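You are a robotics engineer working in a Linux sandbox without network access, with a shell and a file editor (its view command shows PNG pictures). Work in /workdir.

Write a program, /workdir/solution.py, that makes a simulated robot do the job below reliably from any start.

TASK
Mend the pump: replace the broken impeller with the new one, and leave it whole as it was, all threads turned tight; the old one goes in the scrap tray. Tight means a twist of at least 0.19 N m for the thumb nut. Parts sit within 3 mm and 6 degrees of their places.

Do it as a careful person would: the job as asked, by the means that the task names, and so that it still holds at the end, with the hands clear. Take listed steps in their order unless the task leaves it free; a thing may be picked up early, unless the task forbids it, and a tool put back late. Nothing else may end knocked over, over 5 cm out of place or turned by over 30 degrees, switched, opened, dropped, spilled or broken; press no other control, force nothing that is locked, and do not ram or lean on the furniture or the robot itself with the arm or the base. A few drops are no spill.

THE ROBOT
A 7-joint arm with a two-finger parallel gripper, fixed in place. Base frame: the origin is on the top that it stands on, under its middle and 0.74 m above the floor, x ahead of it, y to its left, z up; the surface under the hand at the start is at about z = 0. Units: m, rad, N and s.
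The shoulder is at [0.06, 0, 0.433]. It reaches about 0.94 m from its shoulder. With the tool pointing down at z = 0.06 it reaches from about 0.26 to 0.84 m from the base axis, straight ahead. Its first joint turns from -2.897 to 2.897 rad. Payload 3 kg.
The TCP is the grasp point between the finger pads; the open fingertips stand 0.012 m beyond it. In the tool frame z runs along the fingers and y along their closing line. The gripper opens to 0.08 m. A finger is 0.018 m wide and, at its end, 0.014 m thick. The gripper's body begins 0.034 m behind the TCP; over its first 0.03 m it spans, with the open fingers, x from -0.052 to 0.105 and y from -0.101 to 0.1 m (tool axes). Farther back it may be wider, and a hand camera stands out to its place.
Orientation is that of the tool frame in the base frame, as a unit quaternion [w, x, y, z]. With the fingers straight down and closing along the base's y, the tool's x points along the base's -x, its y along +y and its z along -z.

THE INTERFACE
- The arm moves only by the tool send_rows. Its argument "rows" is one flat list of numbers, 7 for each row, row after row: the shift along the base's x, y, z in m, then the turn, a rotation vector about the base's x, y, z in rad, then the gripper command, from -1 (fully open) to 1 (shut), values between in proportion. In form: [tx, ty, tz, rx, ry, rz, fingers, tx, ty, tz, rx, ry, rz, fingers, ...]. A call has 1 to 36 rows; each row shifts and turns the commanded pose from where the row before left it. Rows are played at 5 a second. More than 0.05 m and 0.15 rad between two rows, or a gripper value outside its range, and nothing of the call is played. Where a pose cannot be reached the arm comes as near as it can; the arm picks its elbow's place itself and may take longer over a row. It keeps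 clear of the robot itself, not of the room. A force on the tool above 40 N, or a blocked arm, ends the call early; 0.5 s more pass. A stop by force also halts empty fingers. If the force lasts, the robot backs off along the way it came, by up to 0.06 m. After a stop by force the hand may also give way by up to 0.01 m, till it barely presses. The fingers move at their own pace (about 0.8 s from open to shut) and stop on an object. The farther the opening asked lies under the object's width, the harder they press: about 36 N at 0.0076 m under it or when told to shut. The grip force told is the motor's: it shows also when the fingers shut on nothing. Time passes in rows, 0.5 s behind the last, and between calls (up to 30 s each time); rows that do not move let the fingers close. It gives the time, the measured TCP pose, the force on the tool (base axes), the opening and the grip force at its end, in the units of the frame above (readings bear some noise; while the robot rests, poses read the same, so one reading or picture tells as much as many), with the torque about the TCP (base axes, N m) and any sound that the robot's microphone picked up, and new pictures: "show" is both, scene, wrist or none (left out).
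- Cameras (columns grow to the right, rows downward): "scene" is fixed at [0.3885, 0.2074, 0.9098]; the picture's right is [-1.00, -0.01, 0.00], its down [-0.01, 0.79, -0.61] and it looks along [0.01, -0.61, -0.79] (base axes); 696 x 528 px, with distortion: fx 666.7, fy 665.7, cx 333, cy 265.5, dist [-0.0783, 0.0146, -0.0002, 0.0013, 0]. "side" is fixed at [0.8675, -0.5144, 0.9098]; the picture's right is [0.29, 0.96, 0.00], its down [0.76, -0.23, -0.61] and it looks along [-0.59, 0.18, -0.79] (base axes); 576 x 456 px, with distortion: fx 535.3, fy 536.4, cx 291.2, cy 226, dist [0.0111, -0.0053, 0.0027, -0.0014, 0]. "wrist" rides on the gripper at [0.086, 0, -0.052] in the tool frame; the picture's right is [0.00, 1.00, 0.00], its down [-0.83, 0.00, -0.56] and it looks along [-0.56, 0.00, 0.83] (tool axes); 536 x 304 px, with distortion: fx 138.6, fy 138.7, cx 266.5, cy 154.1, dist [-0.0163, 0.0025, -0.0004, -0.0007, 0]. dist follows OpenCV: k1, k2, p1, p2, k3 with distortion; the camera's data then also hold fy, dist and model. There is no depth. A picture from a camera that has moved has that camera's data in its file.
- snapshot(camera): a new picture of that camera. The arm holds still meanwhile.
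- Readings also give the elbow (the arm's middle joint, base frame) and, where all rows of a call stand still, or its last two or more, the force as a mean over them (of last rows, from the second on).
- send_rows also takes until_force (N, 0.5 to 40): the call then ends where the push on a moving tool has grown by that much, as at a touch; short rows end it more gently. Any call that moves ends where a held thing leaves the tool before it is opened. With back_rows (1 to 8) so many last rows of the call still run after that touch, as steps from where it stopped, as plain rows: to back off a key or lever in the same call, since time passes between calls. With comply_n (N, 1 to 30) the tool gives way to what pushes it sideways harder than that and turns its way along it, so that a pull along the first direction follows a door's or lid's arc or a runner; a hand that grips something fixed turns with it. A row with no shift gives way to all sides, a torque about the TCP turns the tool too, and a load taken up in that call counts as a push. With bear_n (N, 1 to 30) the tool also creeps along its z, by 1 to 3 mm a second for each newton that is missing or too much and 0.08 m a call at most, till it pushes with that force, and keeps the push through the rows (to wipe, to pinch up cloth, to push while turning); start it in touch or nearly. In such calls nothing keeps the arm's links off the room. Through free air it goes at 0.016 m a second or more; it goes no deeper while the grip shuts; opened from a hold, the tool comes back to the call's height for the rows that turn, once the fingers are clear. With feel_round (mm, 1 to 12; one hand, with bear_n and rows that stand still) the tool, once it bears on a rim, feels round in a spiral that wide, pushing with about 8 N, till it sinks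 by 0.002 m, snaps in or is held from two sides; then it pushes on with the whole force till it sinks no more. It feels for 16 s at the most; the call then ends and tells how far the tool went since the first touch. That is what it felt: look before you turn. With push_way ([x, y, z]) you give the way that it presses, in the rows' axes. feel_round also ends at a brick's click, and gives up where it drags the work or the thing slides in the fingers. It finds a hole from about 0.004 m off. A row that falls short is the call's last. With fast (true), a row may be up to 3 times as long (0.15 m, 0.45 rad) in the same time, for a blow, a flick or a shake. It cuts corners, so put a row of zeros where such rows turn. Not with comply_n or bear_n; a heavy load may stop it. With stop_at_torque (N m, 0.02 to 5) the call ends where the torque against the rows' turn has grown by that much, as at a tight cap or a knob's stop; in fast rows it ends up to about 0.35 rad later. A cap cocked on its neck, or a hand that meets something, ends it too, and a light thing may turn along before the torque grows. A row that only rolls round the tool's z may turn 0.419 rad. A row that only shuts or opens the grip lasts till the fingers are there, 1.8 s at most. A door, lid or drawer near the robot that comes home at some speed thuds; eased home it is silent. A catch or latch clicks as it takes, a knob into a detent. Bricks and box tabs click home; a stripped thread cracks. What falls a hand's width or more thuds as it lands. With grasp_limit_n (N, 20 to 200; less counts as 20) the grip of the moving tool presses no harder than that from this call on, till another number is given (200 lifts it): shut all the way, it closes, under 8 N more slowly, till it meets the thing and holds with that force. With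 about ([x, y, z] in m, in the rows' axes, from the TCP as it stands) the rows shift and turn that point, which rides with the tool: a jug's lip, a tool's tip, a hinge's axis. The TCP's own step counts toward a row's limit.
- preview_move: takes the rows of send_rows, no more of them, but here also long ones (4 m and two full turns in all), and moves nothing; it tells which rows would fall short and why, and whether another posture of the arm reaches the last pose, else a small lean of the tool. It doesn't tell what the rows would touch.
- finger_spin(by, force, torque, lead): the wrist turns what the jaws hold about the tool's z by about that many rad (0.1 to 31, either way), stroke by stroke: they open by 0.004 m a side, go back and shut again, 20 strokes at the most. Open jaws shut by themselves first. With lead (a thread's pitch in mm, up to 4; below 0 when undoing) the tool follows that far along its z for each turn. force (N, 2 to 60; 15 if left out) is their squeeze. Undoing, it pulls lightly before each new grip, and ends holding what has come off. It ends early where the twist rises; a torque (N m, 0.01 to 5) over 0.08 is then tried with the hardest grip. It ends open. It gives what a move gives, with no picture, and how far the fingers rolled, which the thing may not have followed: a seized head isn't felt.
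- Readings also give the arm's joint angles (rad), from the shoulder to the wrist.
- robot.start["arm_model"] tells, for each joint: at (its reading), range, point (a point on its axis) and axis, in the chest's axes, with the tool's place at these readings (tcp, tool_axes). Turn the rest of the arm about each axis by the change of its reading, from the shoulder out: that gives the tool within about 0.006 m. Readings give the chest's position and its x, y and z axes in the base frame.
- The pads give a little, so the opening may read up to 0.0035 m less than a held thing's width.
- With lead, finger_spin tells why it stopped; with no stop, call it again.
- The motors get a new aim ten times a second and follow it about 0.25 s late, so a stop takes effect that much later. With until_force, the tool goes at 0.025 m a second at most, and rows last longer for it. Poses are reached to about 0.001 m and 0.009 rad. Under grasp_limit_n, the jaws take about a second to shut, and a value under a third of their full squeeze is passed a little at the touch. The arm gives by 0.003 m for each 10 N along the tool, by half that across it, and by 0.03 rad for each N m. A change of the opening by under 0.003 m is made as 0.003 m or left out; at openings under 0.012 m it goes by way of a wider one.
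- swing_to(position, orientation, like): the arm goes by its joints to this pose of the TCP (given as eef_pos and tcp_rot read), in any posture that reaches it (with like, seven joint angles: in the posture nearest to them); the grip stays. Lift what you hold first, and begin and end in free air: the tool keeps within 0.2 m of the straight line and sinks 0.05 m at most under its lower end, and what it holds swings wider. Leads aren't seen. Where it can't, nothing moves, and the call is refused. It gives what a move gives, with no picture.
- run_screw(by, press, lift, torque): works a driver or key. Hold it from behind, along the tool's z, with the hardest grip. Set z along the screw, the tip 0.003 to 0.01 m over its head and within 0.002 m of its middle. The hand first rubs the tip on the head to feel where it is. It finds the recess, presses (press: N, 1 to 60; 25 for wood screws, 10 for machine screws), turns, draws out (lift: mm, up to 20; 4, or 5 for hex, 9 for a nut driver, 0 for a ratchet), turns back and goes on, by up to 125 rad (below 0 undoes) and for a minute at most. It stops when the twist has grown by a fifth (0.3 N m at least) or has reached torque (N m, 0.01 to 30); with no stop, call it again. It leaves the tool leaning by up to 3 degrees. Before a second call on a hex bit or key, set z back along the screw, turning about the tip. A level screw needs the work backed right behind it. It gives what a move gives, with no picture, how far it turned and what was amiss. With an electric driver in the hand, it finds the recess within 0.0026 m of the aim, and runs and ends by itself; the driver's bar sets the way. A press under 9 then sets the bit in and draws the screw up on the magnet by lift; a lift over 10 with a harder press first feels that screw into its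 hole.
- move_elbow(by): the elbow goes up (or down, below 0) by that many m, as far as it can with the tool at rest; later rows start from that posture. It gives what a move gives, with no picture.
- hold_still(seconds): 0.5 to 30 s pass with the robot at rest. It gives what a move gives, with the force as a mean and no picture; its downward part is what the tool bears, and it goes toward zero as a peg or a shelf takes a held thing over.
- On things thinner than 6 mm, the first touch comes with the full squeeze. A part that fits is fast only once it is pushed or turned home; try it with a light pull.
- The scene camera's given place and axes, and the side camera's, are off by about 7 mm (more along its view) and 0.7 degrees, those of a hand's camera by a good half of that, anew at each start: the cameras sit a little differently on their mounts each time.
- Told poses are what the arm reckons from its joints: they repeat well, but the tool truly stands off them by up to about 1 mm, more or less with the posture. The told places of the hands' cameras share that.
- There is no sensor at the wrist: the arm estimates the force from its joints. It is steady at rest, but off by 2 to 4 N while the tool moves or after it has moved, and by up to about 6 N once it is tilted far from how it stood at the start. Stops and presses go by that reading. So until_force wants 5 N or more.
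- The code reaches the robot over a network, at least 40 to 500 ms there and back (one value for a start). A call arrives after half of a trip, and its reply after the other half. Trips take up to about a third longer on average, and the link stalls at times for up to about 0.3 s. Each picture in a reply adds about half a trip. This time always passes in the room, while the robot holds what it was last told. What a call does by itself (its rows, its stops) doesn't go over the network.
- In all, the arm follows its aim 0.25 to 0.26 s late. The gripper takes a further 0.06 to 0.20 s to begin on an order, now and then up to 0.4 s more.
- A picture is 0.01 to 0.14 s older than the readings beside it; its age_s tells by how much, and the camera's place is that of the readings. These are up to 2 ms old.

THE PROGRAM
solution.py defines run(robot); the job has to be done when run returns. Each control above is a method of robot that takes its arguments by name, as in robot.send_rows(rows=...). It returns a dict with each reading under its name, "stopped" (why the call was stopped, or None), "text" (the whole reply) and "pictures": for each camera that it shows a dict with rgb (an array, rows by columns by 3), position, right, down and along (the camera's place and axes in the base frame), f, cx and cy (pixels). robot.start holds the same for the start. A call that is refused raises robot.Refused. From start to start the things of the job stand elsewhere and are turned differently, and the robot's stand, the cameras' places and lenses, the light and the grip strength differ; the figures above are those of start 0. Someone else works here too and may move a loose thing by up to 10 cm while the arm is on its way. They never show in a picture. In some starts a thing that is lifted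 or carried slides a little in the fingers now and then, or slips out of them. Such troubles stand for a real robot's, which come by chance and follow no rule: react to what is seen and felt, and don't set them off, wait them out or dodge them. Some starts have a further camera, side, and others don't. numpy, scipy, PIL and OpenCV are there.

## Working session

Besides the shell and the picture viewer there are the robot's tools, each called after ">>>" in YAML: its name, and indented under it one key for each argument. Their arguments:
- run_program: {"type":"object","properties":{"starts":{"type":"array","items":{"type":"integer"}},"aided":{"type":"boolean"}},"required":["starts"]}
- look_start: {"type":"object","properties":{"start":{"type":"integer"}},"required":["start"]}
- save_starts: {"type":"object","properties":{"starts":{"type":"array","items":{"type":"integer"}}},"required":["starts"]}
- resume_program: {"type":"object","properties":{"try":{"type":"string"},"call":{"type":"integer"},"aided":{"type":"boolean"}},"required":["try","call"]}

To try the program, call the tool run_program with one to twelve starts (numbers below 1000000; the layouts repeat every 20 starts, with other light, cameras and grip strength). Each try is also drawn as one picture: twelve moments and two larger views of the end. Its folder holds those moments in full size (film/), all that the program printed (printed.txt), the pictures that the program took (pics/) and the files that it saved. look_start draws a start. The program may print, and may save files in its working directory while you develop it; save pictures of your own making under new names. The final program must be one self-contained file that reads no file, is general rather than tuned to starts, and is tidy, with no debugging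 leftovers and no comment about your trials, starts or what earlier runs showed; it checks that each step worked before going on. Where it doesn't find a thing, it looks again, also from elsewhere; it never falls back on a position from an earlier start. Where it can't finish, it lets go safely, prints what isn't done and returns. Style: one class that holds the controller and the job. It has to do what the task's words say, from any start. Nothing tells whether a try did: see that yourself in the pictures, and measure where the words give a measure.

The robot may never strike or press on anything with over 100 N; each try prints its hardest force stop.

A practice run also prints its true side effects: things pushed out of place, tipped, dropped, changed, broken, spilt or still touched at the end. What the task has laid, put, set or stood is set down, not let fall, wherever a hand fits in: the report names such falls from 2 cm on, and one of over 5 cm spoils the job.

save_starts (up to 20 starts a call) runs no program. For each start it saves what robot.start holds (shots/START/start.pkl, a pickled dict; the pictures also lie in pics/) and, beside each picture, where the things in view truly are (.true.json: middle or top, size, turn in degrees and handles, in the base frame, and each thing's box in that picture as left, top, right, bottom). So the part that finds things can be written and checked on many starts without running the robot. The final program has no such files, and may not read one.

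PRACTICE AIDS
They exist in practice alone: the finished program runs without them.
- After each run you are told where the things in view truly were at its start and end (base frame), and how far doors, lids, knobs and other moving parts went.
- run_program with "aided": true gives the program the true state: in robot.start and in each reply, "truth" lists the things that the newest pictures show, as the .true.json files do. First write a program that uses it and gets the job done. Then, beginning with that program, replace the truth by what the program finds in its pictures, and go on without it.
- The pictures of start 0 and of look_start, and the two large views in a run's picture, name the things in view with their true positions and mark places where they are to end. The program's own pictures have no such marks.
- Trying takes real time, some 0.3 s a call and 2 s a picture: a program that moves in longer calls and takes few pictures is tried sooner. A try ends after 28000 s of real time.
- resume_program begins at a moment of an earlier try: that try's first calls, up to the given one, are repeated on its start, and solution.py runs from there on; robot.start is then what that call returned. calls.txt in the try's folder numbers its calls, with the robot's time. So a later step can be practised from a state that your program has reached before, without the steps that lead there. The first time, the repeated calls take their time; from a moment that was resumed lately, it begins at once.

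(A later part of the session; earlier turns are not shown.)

>>> run_program:
  starts: [29,35,43,47,48,49,50,52,53,54,56,57]
  aided: true

```text
start 29: the program ran to its end; ended at 1375 s after 731 calls; force stops 0; side effects: none; picture: runs/022_start29/film.png
truly, at the start (base frame, m): new impeller middle [0.302, -0.535, 0.013], turned 169.0 degrees; pump housing middle [0.392, -0.457, 0.09], turned 135.0 degrees; thumb nut middle [0.42, -0.505, 0.091], turned 135.0 degrees; thumb nut middle [0.344, -0.429, 0.091], turned 135.0 degrees; scrap top [0.175, -0.397, 0.004], turned 136.0 degrees; scrap tray middle [0.175, -0.397, 0.013], turned 136.0 degrees; leaflet middle [0.077, -0.595, 0.133], turned 126.0 degrees
truly, at the end (base frame, m): new impeller middle [0.382, -0.467, 0.077], turned 135.0 degrees; pump housing middle [0.392, -0.457, 0.09], turned 135.0 degrees; thumb nut middle [0.344, -0.429, 0.091], turned -132.0 degrees; thumb nut middle [0.42, -0.505, 0.091], turned -39.0 degrees; broken impeller middle [0.176, -0.404, 0.017], turned 106.0 degrees; scrap top [0.175, -0.397, 0.004], turned 136.0 degrees; scrap tray middle [0.175, -0.397, 0.013], turned 136.0 degrees; leaflet middle [0.077, -0.595, 0.133], turned 126.0 degrees
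Mishap: the thumb nut slipped out of the fingers.
Mishap: the thumb nut slipped out of the fingers.
Mishap: the thumb nut slipped out of the fingers.
Mishap: the thumb nut slipped out of the fingers.
Mishap: the thumb nut slipped out of the fingers.
Mishap: the housing slipped out of the fingers.
Mishap: the thumb nut is not where it was.
Mishap: the thumb nut slipped out of the fingers.
Mishap: the thumb nut slipped out of the fingers.
The pump is mended.

start 35: the program ran to its end; ended at 1027 s after 543 calls; force stops 0; side effects: none; picture: runs/022_start35/film.png
truly, at the start (base frame, m): new impeller middle [0.465, 0.27, 0.013], turned -172.0 degrees; pump housing middle [0.6, 0.204, 0.09], turned 180.0 degrees; thumb nut middle [0.654, 0.19, 0.091], turned 180.0 degrees; thumb nut middle [0.546, 0.19, 0.091], turned 180.0 degrees; scrap top [0.248, 0.219, 0.004], turned -169.0 degrees; scrap tray middle [0.248, 0.219, 0.013], turned -169.0 degrees; leaflet middle [0.497, -0.065, 0.133], turned 172.0 degrees
truly, at the end (base frame, m): pump housing middle [0.6, 0.204, 0.09], turned 180.0 degrees; thumb nut middle [0.654, 0.19, 0.091], turned 20.0 degrees; thumb nut middle [0.546, 0.19, 0.091], turned 61.0 degrees; broken impeller middle [0.252, 0.224, 0.017], turned 166.0 degrees; scrap top [0.248, 0.219, 0.004], turned -169.0 degrees; leaflet middle [0.497, -0.065, 0.133], turned 172.0 degrees
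Mishap: the thumb nut slipped out of the fingers.
Mishap: the thumb nut slipped out of the fingers.
Mishap: the arm does not reach that far.
Mishap: the arm does not reach that far.
Mishap: the thumb nut slipped out of the fingers.
Mishap: the thumb nut slipped out of the fingers.
The pump is mended.

start 43: the program ran to its end; ended at 1097 s after 401 calls; force stops 0; side effects: none; picture: runs/022_start43/film.png
truly, at the start (base frame, m): new impeller middle [0.189, 0.413, 0.013], turned 115.0 degrees; pump housing middle [0.351, 0.498, 0.09], turned -135.0 degrees; thumb nut middle [0.399, 0.526, 0.091], turned -135.0 degrees; thumb nut middle [0.322, 0.45, 0.091], turned -135.0 degrees; scrap top [0.107, 0.321, 0.004], turned -147.0 degrees; scrap tray middle [0.107, 0.321, 0.013], turned -147.0 degrees
truly, at the end (base frame, m): new impeller middle [0.361, 0.488, 0.077], turned 42.0 degrees; pump housing middle [0.351, 0.498, 0.09], turned -135.0 degrees; thumb nut middle [0.299, 0.638, 0.025], turned -141.0 degrees; thumb nut middle [0.305, 0.524, 0.02], turned -101.0 degrees; broken impeller middle [0.107, 0.331, 0.017], turned -6.0 degrees; scrap top [0.107, 0.321, 0.004], turned -147.0 degrees; scrap tray middle [0.107, 0.321, 0.013], turned -147.0 degrees
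Mishap: the thumb nut slipped out of the fingers.
Mishap: the housing slipped out of the fingers.
Mishap: the thumb nut slipped out of the fingers.
Mishap: the thumb nut leaves no room for the fingers.
Mishap: the thumb nut leaves no room for the fingers.
Mishap: the thumb nut leaves no room for the fingers.
Mishap: the thumb nut leaves no room for the fingers.
Mishap: the thumb nut leaves no room for the fingers.
Mishap: the thumb nut leaves no room for the fingers.
Mishap: the thumb nut leaves no room for the fingers.
Mishap: the thumb nut leaves no room for the fingers.
Mishap: the thumb nut leaves no room for the fingers.
Mishap: the thumb nut leaves no room for the fingers.
Mishap: the thumb nut leaves no room for the fingers.
Not done: tighten the thumb nut, tighten the thumb nut.

start 47: the program ran to its end; ended at 1555 s after 505 calls; force stops 0; side effects: none; picture: runs/022_start47/film.png
truly, at the start (base frame, m): new impeller middle [0.553, -0.228, 0.013], turned -51.0 degrees; pump housing middle [0.5, -0.096, 0.09], turned 180.0 degrees; thumb nut middle [0.554, -0.11, 0.091], turned 180.0 degrees; thumb nut middle [0.446, -0.11, 0.091], turned 180.0 degrees; scrap top [0.252, -0.105, 0.004], turned 44.0 degrees; leaflet middle [0.306, -0.483, 0.133], turned 179.0 degrees; scrap tray middle [0.252, -0.105, 0.013], turned 44.0 degrees
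truly, at the end (base frame, m): new impeller middle [0.524, -0.237, 0.013], turned -151.0 degrees; pump housing middle [0.809, -0.122, 0.023], turned -46.0 degrees; thumb nut middle [0.421, -0.249, 0.025], turned 136.0 degrees; thumb nut middle [0.495, 0.041, 0.025], turned -47.0 degrees; broken impeller middle [0.5, -0.11, 0.077], turned 180.0 degrees; scrap top [0.252, -0.105, 0.004], turned 44.0 degrees
Mishap: the thumb nut slipped out of the fingers.
Mishap: the thumb nut slipped out of the fingers.
Mishap: the housing slipped out of the fingers.
Mishap: the housing slipped out of the fingers.
Mishap: the housing slipped out of the fingers.
Mishap: the housing slipped out of the fingers.
Mishap: the housing slipped out of the fingers.
Mishap: the housing leaves no room for the fingers.
Mishap: the housing leaves no room for the fingers.
Mishap: the housing leaves no room for the fingers.
Mishap: the housing leaves no room for the fingers.
Mishap: the housing leaves no room for the fingers.
Mishap: the housing leaves no room for the fingers.
Mishap: the housing leaves no room for the fingers.
Not done: take off the housing, scrap the broken impeller, refit the new impeller, refit the housing, tighten the thumb nut, tighten the thumb nut.

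start 48: the program ran to its end; ended at 952 s after 499 calls; force stops 0; side effects: none; picture: runs/022_start48/film.png
truly, at the start (base frame, m): new impeller middle [0.335, -0.324, 0.013], turned -176.0 degrees; pump housing middle [0.321, -0.457, 0.09], turned 135.0 degrees; thumb nut middle [0.349, -0.505, 0.091], turned 135.0 degrees; thumb nut middle [0.273, -0.429, 0.091], turned 135.0 degrees; scrap top [0.126, -0.341, 0.004], turned 101.0 degrees; scrap tray middle [0.126, -0.341, 0.013], turned 101.0 degrees
truly, at the end (base frame, m): new impeller middle [0.311, -0.467, 0.077], turned -134.0 degrees; pump housing middle [0.321, -0.457, 0.09], turned 135.0 degrees; thumb nut middle [0.349, -0.505, 0.091], turned -49.0 degrees; thumb nut middle [0.273, -0.428, 0.091], turned -105.0 degrees; broken impeller middle [0.126, -0.35, 0.017], turned -123.0 degrees; scrap top [0.126, -0.341, 0.004], turned 101.0 degrees; leaflet middle [0.141, -0.722, 0.133], turned 130.0 degrees; scrap tray middle [0.126, -0.341, 0.013], turned 101.0 degrees
Mishap: the thumb nut slipped out of the fingers.
Mishap: the thumb nut slipped out of the fingers.
Mishap: the housing slipped out of the fingers.
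Mishap: the broken impeller slipped out of the fingers.
Mishap: the broken impeller is not where it was.
Mishap: the housing slipped out of the fingers.
The pump is mended.

start 49: the program ran to its end; ended at 450 s after 288 calls; force stops 0; side effects: none; picture: runs/022_start49/film.png
truly, at the start (base frame, m): new impeller middle [0.302, -0.535, 0.013], turned 169.0 degrees; pump housing middle [0.392, -0.457, 0.09], turned 135.0 degrees; thumb nut middle [0.42, -0.505, 0.091], turned 135.0 degrees; thumb nut middle [0.344, -0.429, 0.091], turned 135.0 degrees; scrap top [0.175, -0.397, 0.004], turned 136.0 degrees; scrap tray middle [0.175, -0.397, 0.013], turned 136.0 degrees; leaflet middle [0.077, -0.595, 0.133], turned 126.0 degrees
truly, at the end (base frame, m): new impeller middle [0.302, -0.535, 0.013], turned 169.0 degrees; pump housing middle [0.325, -0.289, 0.03], turned 123.0 degrees; thumb nut middle [0.52, -0.387, 0.025], turned -44.0 degrees; thumb nut middle [0.457, -0.329, 0.025], turned -152.0 degrees; broken impeller middle [0.382, -0.467, 0.077], turned 135.0 degrees; scrap top [0.175, -0.397, 0.004], turned 136.0 degrees; scrap tray middle [0.175, -0.397, 0.013], turned 136.0 degrees; leaflet middle [0.077, -0.595, 0.133], turned 126.0 degrees
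Mishap: the thumb nut slipped out of the fingers.
Mishap: the thumb nut slipped out of the fingers.
Mishap: the housing slipped out of the fingers.
Mishap: the arm does not reach that far.
Mishap: the arm does not reach that far.
Mishap: the arm does not reach that far.
Mishap: the arm does not reach that far.
Mishap: the arm does not reach that far.
Mishap: the arm does not reach that far.
Mishap: the arm does not reach that far.
Mishap: the arm does not reach that far.
Mishap: the arm does not reach that far.
Mishap: the arm does not reach that far.
Mishap: the arm does not reach that far.
Mishap: the arm does not reach that far.
Mishap: the arm does not reach that far.
Mishap: the arm does not reach that far.
Mishap: the arm does not reach that far.
Mishap: the arm does not reach that far.
Mishap: the arm does not reach that far.
Mishap: the arm does not reach that far.
Mishap: the arm does not reach that far.
Mishap: the arm does not reach that far.
Mishap: the arm does not reach that far.
Mishap: the arm does not reach that far.
Mishap: the arm does not reach that far.
Not done: take off the housing, scrap the broken impeller, refit the new impeller, refit the housing, tighten the thumb nut, tighten the thumb nut.

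start 50: the program ran to its end; ended at 1269 s after 642 calls; force stops 0; side effects: none; picture: runs/022_start50/film.png
truly, at the start (base frame, m): new impeller middle [0.235, -0.379, 0.013], turned 147.0 degrees; pump housing middle [0.392, -0.457, 0.09], turned 135.0 degrees; thumb nut middle [0.42, -0.505, 0.091], turned 135.0 degrees; thumb nut middle [0.344, -0.429, 0.091], turned 135.0 degrees; scrap top [0.27, -0.169, 0.004], turned 124.0 degrees; scrap tray middle [0.27, -0.169, 0.013], turned 124.0 degrees
truly, at the end (base frame, m): new impeller middle [0.382, -0.466, 0.077], turned 133.0 degrees; pump housing middle [0.391, -0.456, 0.09], turned 135.0 degrees; thumb nut middle [0.42, -0.505, 0.091], turned 94.0 degrees; thumb nut middle [0.344, -0.429, 0.091], turned 51.0 degrees; broken impeller middle [0.275, -0.173, 0.017], turned 163.0 degrees; scrap top [0.27, -0.169, 0.004], turned 124.0 degrees; leaflet middle [0.056, -0.576, 0.133], turned 123.0 degrees
Mishap: the thumb nut slipped out of the fingers.
Mishap: the thumb nut slipped out of the fingers.
Mishap: the thumb nut slipped out of the fingers.
Mishap: the thumb nut slipped out of the fingers.
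Mishap: the thumb nut slipped out of the fingers.
Mishap: the thumb nut slipped out of the fingers.
Mishap: the housing slipped out of the fingers.
Mishap: the thumb nut slipped out of the fingers.
Mishap: the thumb nut is not where it was.
The pump is mended.

start 52: the program ran to its end; ended at 1462 s after 618 calls; force stops 0; side effects: dp worn on the floor; dp worn was dropped, not set down; picture: runs/022_start52/film.png
truly, at the start (base frame, m): new impeller middle [0.437, -0.363, 0.013], turned 32.0 degrees; pump housing middle [0.392, -0.457, 0.09], turned 135.0 degrees; thumb nut middle [0.42, -0.505, 0.091], turned 135.0 degrees; thumb nut middle [0.344, -0.429, 0.091], turned 135.0 degrees; scrap top [0.238, -0.23, 0.004], turned 107.0 degrees; leaflet middle [0.109, -0.577, 0.133], turned 126.0 degrees; scrap tray middle [0.238, -0.23, 0.013], turned 107.0 degrees
truly, at the end (base frame, m): new impeller middle [0.493, -0.361, 0.013], turned 15.0 degrees; pump housing middle [0.676, -0.425, 0.03], turned 123.0 degrees; thumb nut middle [0.384, -0.275, 0.025], turned 42.0 degrees; thumb nut middle [0.536, -0.42, 0.025], turned -3.0 degrees; scrap top [0.238, -0.23, 0.004], turned 107.0 degrees; leaflet middle [0.109, -0.577, 0.133], turned 126.0 degrees
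Mishap: the thumb nut slipped out of the fingers.
Mishap: the arm does not reach that far.
Mishap: the thumb nut slipped out of the fingers.
Mishap: the broken impeller slipped out of the fingers.
Mishap: the broken impeller is nowhere to be seen.
Mishap: the broken impeller is nowhere to be seen.
Not done: scrap the broken impeller, refit the new impeller, refit the housing, tighten the thumb nut, tighten the thumb nut.

start 53: the program ran to its end; ended at 1202 s after 557 calls; force stops 0; side effects: none; picture: runs/022_start53/film.png
truly, at the start (base frame, m): new impeller middle [0.348, -0.521, 0.013], turned 111.0 degrees; pump housing middle [0.427, -0.421, 0.09], turned 135.0 degrees; thumb nut middle [0.455, -0.47, 0.091], turned 135.0 degrees; thumb nut middle [0.379, -0.393, 0.091], turned 135.0 degrees; scrap top [0.305, -0.254, 0.004], turned 160.0 degrees; leaflet middle [0.249, -0.639, 0.133], turned 131.0 degrees; scrap tray middle [0.305, -0.254, 0.013], turned 160.0 degrees
truly, at the end (base frame, m): new impeller middle [0.418, -0.431, 0.077], turned -135.0 degrees; pump housing middle [0.427, -0.422, 0.09], turned 136.0 degrees; thumb nut middle [0.455, -0.47, 0.091], turned 39.0 degrees; thumb nut middle [0.379, -0.393, 0.091], turned 121.0 degrees; broken impeller middle [0.31, -0.26, 0.017], turned 130.0 degrees; scrap top [0.305, -0.254, 0.004], turned 160.0 degrees; leaflet middle [0.249, -0.639, 0.133], turned 131.0 degrees; scrap tray middle [0.305, -0.254, 0.013], turned 160.0 degrees
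Mishap: the new impeller slipped out of the fingers.
Mishap: the new impeller slipped out of the fingers.
Mishap: the new impeller slipped out of the fingers.
Mishap: the thumb nut is not where it was.
The pump is mended.

start 54: the program ran to its end; ended at 1076 s after 595 calls; force stops 0; side effects: none; picture: runs/022_start54/film.png
truly, at the start (base frame, m): new impeller middle [0.296, -0.018, 0.013], turned 46.0 degrees; pump housing middle [0.45, -0.146, 0.09], turned 180.0 degrees; thumb nut middle [0.504, -0.16, 0.091], turned 180.0 degrees; thumb nut middle [0.396, -0.16, 0.091], turned 180.0 degrees; scrap top [0.255, -0.196, 0.004], turned 134.0 degrees; leaflet middle [0.394, -0.487, 0.133], turned 163.0 degrees; scrap tray middle [0.255, -0.196, 0.013], turned 134.0 degrees
truly, at the end (base frame, m): new impeller middle [0.45, -0.161, 0.077], turned 93.0 degrees; pump housing middle [0.451, -0.147, 0.09], turned 180.0 degrees; thumb nut middle [0.504, -0.16, 0.091], turned -150.0 degrees; thumb nut middle [0.396, -0.16, 0.091], turned -35.0 degrees; broken impeller middle [0.261, -0.204, 0.017], turned 151.0 degrees; scrap top [0.255, -0.196, 0.004], turned 134.0 degrees; scrap tray middle [0.255, -0.196, 0.013], turned 134.0 degrees; leaflet middle [0.394, -0.487, 0.133], turned 163.0 degrees
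Mishap: the thumb nut slipped out of the fingers.
Mishap: the thumb nut slipped out of the fingers.
Mishap: the new impeller slipped out of the fingers.
Mishap: the new impeller slipped out of the fingers.
Mishap: the new impeller slipped out of the fingers.
The pump is mended.

start 56: the program ran to its end; ended at 2256 s after 12252 calls; force stops 1, the hardest at 40 N; side effects: dp nut1 is still touched; picture: runs/022_start56/film.png
truly, at the start (base frame, m): new impeller middle [0.124, -0.259, 0.013], turned -104.0 degrees; pump housing middle [0.18, -0.457, 0.09], turned 135.0 degrees; thumb nut middle [0.208, -0.505, 0.091], turned 135.0 degrees; thumb nut middle [0.132, -0.429, 0.091], turned 135.0 degrees; scrap top [0.02, -0.34, 0.004], turned -6.0 degrees; scrap tray middle [0.02, -0.34, 0.013], turned -6.0 degrees
truly, at the end (base frame, m): pump housing middle [0.18, -0.458, 0.09], turned 135.0 degrees; thumb nut middle [0.23, -0.318, 0.025], turned 161.0 degrees; thumb nut middle [-0.068, -0.426, 0.266], turned 79.0 degrees; broken impeller middle [0.017, -0.347, 0.017], turned 111.0 degrees; scrap top [0.02, -0.34, 0.004], turned -6.0 degrees; scrap tray middle [0.02, -0.34, 0.013], turned -6.0 degrees; leaflet middle [-0.018, -0.727, 0.133], turned 127.0 degrees
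Mishap: the housing slipped out of the fingers.
Mishap: the housing slipped out of the fingers.
Mishap: the thumb nut is not where it was.
Mishap: the thumb nut slipped out of the fingers.
Mishap: the thumb nut slipped out of the fingers.
Mishap: the thumb nut cannot be reached.
Mishap: the arm does not reach that far.
Mishap: the arm does not reach that far.
Mishap: the arm does not reach that far.
Mishap: the arm does not reach that far.
Mishap: the arm does not reach that far.
Mishap: the arm does not reach that far.
Mishap: the arm does not reach that far.
Mishap: the arm does not reach that far.
Mishap: the arm does not reach that far.
Mishap: the arm does not reach that far.
Mishap: the arm does not reach that far.
Mishap: the arm does not reach that far.
Mishap: the arm does not reach that far.
Mishap: the arm does not reach that far.
Mishap: the arm does not reach that far.
Mishap: the arm does not reach that far.
Mishap: the arm does not reach that far.
Mishap: the arm does not reach that far.
Mishap: the arm does not reach that far.
Mishap: the arm does not reach that far.
Not done: tighten the thumb nut, tighten the thumb nut.

start 57: the program ran to its end; ended at 1109 s after 592 calls; force stops 0; side effects: none; picture: runs/022_start57/film.png
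truly, at the start (base frame, m): new impeller middle [0.349, -0.206, 0.013], turned 8.0 degrees; pump housing middle [0.55, -0.146, 0.09], turned 180.0 degrees; thumb nut middle [0.604, -0.16, 0.091], turned 180.0 degrees; thumb nut middle [0.496, -0.16, 0.091], turned 180.0 degrees; scrap top [0.278, -0.097, 0.004], turned -9.0 degrees; scrap tray middle [0.278, -0.097, 0.013], turned -9.0 degrees
truly, at the end (base frame, m): new impeller middle [0.55, -0.161, 0.077], turned -178.0 degrees; pump housing middle [0.55, -0.146, 0.09], turned -180.0 degrees; thumb nut middle [0.604, -0.16, 0.091], turned -65.0 degrees; thumb nut middle [0.496, -0.16, 0.091], turned 115.0 degrees; broken impeller middle [0.284, -0.1, 0.017], turned 174.0 degrees; scrap top [0.278, -0.097, 0.004], turned -9.0 degrees; leaflet middle [0.386, -0.459, 0.133], turned 174.0 degrees; scrap tray middle [0.278, -0.097, 0.013], turned -9.0 degrees
Mishap: the thumb nut slipped out of the fingers.
Mishap: the thumb nut slipped out of the fingers.
Mishap: the housing slipped out of the fingers.
Mishap: the broken impeller is not as it was put.
Mishap: the new impeller slipped out of the fingers.
Mishap: the new impeller slipped out of the fingers.
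Mishap: the thumb nut is not where it was.
The pump is mended.
```

```bash
cd /workdir
cat > lg.sh <<'E'
# sh lg.sh RUN_START PATTERN BEFORE AFTER [nth]
grep -v "snap \|^ *fit \|true in hand" runs/$1/log.txt | sed 's/the commanded pose.*//; s/approached as far as the arm can//; s/ F=\[[^]]*\] Tz=[-0-9.]*//' | awk -v p="$2" -v b=$3 -v a=$4 -v n=${5:-1} '{L[NR]=$0} $0~p{c++; if(c==n)k=NR} END{for(i=k-b;i<=k+a;i++)print substr(L[i],1,200)}'
E
sh lg.sh 022_start49 "does not reach" 16 10; echo; sh lg.sh 022_start56 "cannot be reached" 14 30 | uniq; echo; sh lg.sh 022_start35 "does not reach" 8 14;  echo; sh lg.sh 022_start52 "does not reach" 8 4
```

```text
> put_down 
> feel_in_hand 
      in_hand [ 0.3  0.  32.4] [-0. -0. -1.]
INJECT housing
#196 send15  t=367.7 p=[0.2997, -0.275, 0.1912] y=194 pi=-17 q=[-0.   2.7  0.3] gap=0.0696 
#197 send1  t=369.1 p=[0.2993, -0.2742, 0.2107] y=193 pi=-16 q=[-0.2  2.6  0.7] gap=0.0 
#198 send1  t=370.1 p=[0.2993, -0.2742, 0.2107] y=193 pi=-16 q=[-0.2  2.6  0.7] gap=0.0 
! put_down  the housing slipped out of the fingers
! take_off housing the housing slipped out of the fingers
> back_off 
#199 send1  t=371.8 p=[0.2993, -0.2742, 0.2106] y=194 pi=-16 q=[-0.2  2.6  0.7] gap=0.074 
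> take_off housing
> hunt housing
      clumps [(0.34, [0.314, -0.292, 0.012]), (0.12, [0.079, -0.387, 0.012]), (0.1, [0.109, -0.277, 0.096])]
> examine housing
#203 send25  t=377.3 p=[0.3062, -0.2826, 0.2096] y=128 pi=-9 q=[-1.2  2.5  2.1] gap=0.0799 out of reach, : row 12 (row 12: joint 6, 7 at its end (1 is at the shoulder); short by 0.002 m and 0.122 rad)
! examine housing the arm does not reach that far
! hunt housing the arm does not reach that far
! take_off housing the arm does not reach that far
> back_off 
#204 send1  t=378.2 p=[0.3061, -0.2826, 0.2095] y=128 pi=-9 q=[-1.2  2.5  2.1] gap=0.0799 
> take_off housing
> hunt housing
      clumps [(0.34, [0.319, -0.297, 0.024]), (0.11, [0.354, -0.647, 0.108]), (0.09, [0.484, -0.362, 0.012])]
> examine housing
#208 send14  t=381.5 p=[0.3055, -0.2836, 0.2083] y=127 pi=-9 q=[-1.2  2.5  2.1] gap=0.0799 out of reach, : row 1 (row 1: joint 6, 7 at its end (1 is at the shoulder); short by 0.002 m and 0.105 rad)
! examine housing the arm does not reach that far

#396 send28  t=735.6 p=[-0.0788, -0.4492, 0.1161] y=-2 pi=0 q=[0.3 2.4 1.7] gap=0.0801 stops so far: 1, the hardest at 40 N
#398 send20  t=740.7 p=[-0.0783, -0.4511, 0.0759] y=118 pi=0 q=[ 0.4  2.3 -0.1] gap=0.0801 stops so far: 1, the hardest at 40 N
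#400 send21  t=746.1 p=[-0.078, -0.449, 0.126] y=238 pi=-0 q=[ 0.5  2.4 -2.3] gap=0.0801 stops so far: 1, the hardest at 40 N
      clumps [(0.32, [-0.083, -0.445, 0.012]), (0.08, [-0.033, -0.445, 0.084]), (0.07, [-0.103, -0.395, 0.096])]
      tumbled 0.4 (-0.0890,-0.4480,0.0075,7.4) tilt 82
      truth [('thumb nut', [0.23, -0.318, 0.025], 0), ('thumb nut', [-0.066, -0.443, 0.011], 84)]
> set_right thumb nut
> reaches 
      = 1.0
#403 send30  t=763.0 p=[-0.045, -0.4435, 0.1268] y=35 pi=-22 q=[-0.3  2.5 -0.2] gap=0.0387 stops so far: 1, the hardest at 40 N
#404 send6  t=764.8 p=[-0.0394, -0.4405, 0.0619] y=8 pi=-25 q=[-0.7  2.4  0.7] gap=0.0387 stops so far: 1, the hardest at 40 N
#405 send17 {'until_force': 6} t=768.8 p=[-0.059, -0.4435, 0.0226] y=8 pi=-25 q=[-0.6  2.2  0.5] gap=0.0387 the forearm leant on something, up to 45 N|hardest press of base, trunk or arm so far: 43 N|
#406 send2 {'until_force': 6} t=769.8 p=[-0.0603, -0.4448, 0.0222] y=8 pi=-25 q=[-0.6  2.2  0.5] gap=0.0387 the forearm leant on something, up to 44 N|hardest press of base, trunk or arm so far: 43 N|
#407 send4  t=771.2 p=[-0.0384, -0.4405, 0.0621] y=8 pi=-25 q=[-0.7  2.4  0.7] gap=0.0387 hardest press of base, trunk or arm so far: 43 N|stops so far: 3, the hardest at 40 N
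! set_right thumb nut the thumb nut cannot be reached
! refit thumb nut the thumb nut cannot be reached
! tighten thumb nut the thumb nut cannot be reached
> back_off 
#408 send1  t=772.0 p=[-0.0385, -0.4406, 0.0619] y=8 pi=-25 q=[-0.7  2.3  0.7] gap=0.0387 hardest press of base, trunk or arm so far: 43 N|stops so far: 3, the hardest at 40 N
#409 send5  t=773.5 p=[-0.0387, -0.4405, 0.1595] y=8 pi=-25 q=[-1.   2.5  0.8] gap=0.0387 hardest press of base, trunk or arm so far: 43 N|stops so far: 3, the hardest at 40 N
> tighten thumb nut
> refit thumb nut
> hunt thumb nut
#410 send3  t=774.7 p=[-0.0387, -0.4411, 0.2005] y=8 pi=-25 q=[-1.2  2.6  0.8] gap=0.0387 hardest press of base, trunk or arm so far: 43 N|stops so far: 3, the hardest at 40 N
      clumps [(0.36, [-0.079, -0.448, 0.012]), (0.16, [0.196, -0.523, 0.024]), (0.16, [0.021, -0.358, 0.024])]
> examine thumb nut
#414 send8  t=779.2 p=[-0.0792, -0.4478, 0.1255] y=-7 pi=-0 q=[-0.9  2.4  0.6] gap=0.0801 hardest press of base, trunk or arm so far: 43 N|stops so far: 3, the hardest at 40 N
#416 send20  t=784.3 p=[-0.0794, -0.4472, 0.076] y=112 pi=0 q=[-0.5  2.3 -1.5] gap=0.0801 hardest press of base, trunk or arm so far: 43 N|stops so far: 3, the hardest at 40 N
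#418 send20  t=789.5 p=[-0.0794, -0.4479, 0.1264] y=232 pi=-0 q=[-0.3  2.4 -3.1] gap=0.0801 hardest press of base, trunk or arm so far: 43 N|stops so far: 3, the hardest at 40 N
      clumps [(0.29, [-0.079, -0.448, 0.012]), (0.09, [-0.039, -0.453, 0.096]), (0.07, [-0.029, -0.408, 0.072])]
      tumbled 0.39 (-0.0897,-0.4464,0.0088,62.5) tilt 83
      truth [('thumb nut', [0.23, -0.318, 0.025], 0), ('thumb nut', [-0.066, -0.443, 0.011], 84)]
> set_right thumb nut
> reaches 
      = 1.0
#421 send30  t=805.2 p=[-0.0434, -0.4415, 0.1262] y=32 pi=-22 q=[-0.3  2.2 -1.2] gap=0.039 hardest press of base, trunk or arm so far: 43 N|stops so far: 3, the hardest at 40 N
#422 send6  t=807.0 p=[-0.0391, -0.4414, 0.0631] y=6 pi=-25 q=[-0.3  1.9 -1. ] gap=0.039 hardest press of base, trunk or arm so far: 43 N|stops so far: 3, the hardest at 40 N
#423 send17 {'until_force': 6} t=810.9 p=[-0.0613, -0.4427, 0.0175] y=7 pi=-25 q=[-0.3  1.8 -0.9] gap=0.039 hardest press of base, trunk or arm so far: 43 N|stops so far: 3, the hardest at 40 N
#424 send1  t=811.9 p=[-0.0614, -0.4427, 0.0175] y=7 pi=-25 q=[-0.3  1.8 -0.9] gap=0.024 hardest press of base, trunk or arm so far: 43 N|stops so far: 3, the hardest at 40 N
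#425 send6 {'until_force': 15} t=813.6 p=[-0.0553, -0.4425, 0.0459] y=6 pi=-25 q=[-0.3  1.9 -0.9] gap=0.024 hardest press of base, trunk or arm so far: 43 N|stops so far: 3, the hardest at 40 N
#426 send3  t=814.8 p=[-0.0552, -0.4422, 0.1009] y=7 pi=-25 q=[-0.2  2.  -1. ] gap=0.024 hardest press of base, trunk or arm so far: 43 N|stops so far: 3, the hardest at 40 N
> put_down 
> feel_in_hand 
      in_hand [-22.7  -0.2  20.5] [ 0.85  0.01 -0.52]
> reaches 

> back_off 
#133 send1  t=282.2 p=[0.6004, 0.3514, 0.1761] y=292 pi=69 q=[ 0.1  1.5 -0.1] gap=0.04 
> take_off thumb nut
> hunt thumb nut
#134 send5  t=284.1 p=[0.6, 0.3516, 0.1997] y=293 pi=69 q=[ 0.1  1.3 -0.7] gap=0.04 
      clumps [(0.32, [0.618, 0.352, 0.012]), (0.13, [0.548, 0.197, 0.024]), (0.12, [0.663, 0.202, 0.036])]
> examine thumb nut
#138 send30  t=289.4 p=[0.6028, 0.3503, 0.1997] y=252 pi=53 q=[ 0.1  0.4 -0.6] gap=0.08 out of reach, : row 7 (row 7: the arm is stretched; short by 0.003 m and 0.052 rad)
! examine thumb nut the arm does not reach that far
! hunt thumb nut the arm does not reach that far
! take_off thumb nut the arm does not reach that far
> back_off 
#139 send1  t=290.4 p=[0.6027, 0.3501, 0.2001] y=252 pi=53 q=[ 0.1  0.5 -0.6] gap=0.08 
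> take_off thumb nut
> hunt thumb nut
      clumps [(0.35, [0.618, 0.352, 0.012]), (0.13, [0.653, 0.217, 0.024]), (0.13, [0.673, 0.182, 0.06])]
> examine thumb nut
#143 send24  t=294.5 p=[0.6008, 0.3498, 0.1996] y=249 pi=52 q=[-0.   0.5 -0.5] gap=0.08 out of reach, : row 1 (row 1: the arm is stretched; short by 0.002 m and 0.052 rad)
! examine thumb nut the arm does not reach that far
! hunt thumb nut the arm does not reach that far
! take_off thumb nut the arm does not reach that far
> back_off 
#144 send1  t=295.5 p=[0.601, 0.3495, 0.1995] y=249 pi=52 q=[-0.   0.5 -0.5] gap=0.08 

      clumps [(0.31, [0.475, -0.214, 0.012]), (0.11, [0.43, -0.234, 0.072]), (0.08, [0.48, -0.159, 0.072])]
      tumbled 0.48 (0.4872,-0.2142,0.0091,134.9) tilt 84
      truth [('thumb nut', [0.42, -0.505, 0.091], 0), ('thumb nut', [0.463, -0.212, 0.012], 84)]
> set_right thumb nut
> reaches 
      = 1.0
#89 send23  t=172.2 p=[0.4322, -0.2106, 0.0636] y=176 pi=-25 q=[ 0.4  2.6 -0.7] gap=0.0388 
#90 send17 {'until_force': 6} t=173.5 p=[0.4349, -0.2103, 0.0605] y=175 pi=-25 q=[ 0.3  2.6 -0.6] gap=0.0388 out of reach, : row 3 (row 3: joint 6 at its end (1 is at the shoulder); short by 0.005 m a
! set_right thumb nut the arm does not reach that far
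! take_off thumb nut the arm does not reach that far
> back_off 
#91 send1  t=174.3 p=[0.4348, -0.2103, 0.0605] y=175 pi=-25 q=[ 0.3  2.6 -0.6] gap=0.0388 
#92 send5  t=176.0 p=[0.4344, -0.2104, 0.1595] y=176 pi=-25 q=[ 0.5  2.8 -0.5] gap=0.0388 
```

```bash
cd /workdir; ls; wc -l top.py ctl.py dev.py; cat build.sh
```

```text
ba.py
ba1.0.pkl
ba2.2.pkl
base.py
build.sh
col.py
conf.py
ctl.py
ctl_v1.py
ctl_v2.py
data.py
data2.py
dev.py
drops.py
job.py
lg.sh
mont.py
off.py
pics
res.py
runs
s1.py
s2.py
s3.py
s4.py
s5.py
scene_mount.pkl
see.py
shots
solution.py
start0
t1.py
t10.py
t11.py
t12.py
t2.py
t3.py
t4.py
t5.py
t6.py
t7.py
t8.py
t9.py
t_common.py
top.py
top_v1.py
top_v2.py
v
vis.py
  385 top.py
  776 ctl.py
   86 dev.py
 1247 total
cat top.py ctl.py > job.py
if [ "$1" = final ]; then cp job.py solution.py; else cat job.py dev.py > solution.py; fi
python -c "import ast;ast.parse(open('solution.py').read())"; wc -l solution.py
```

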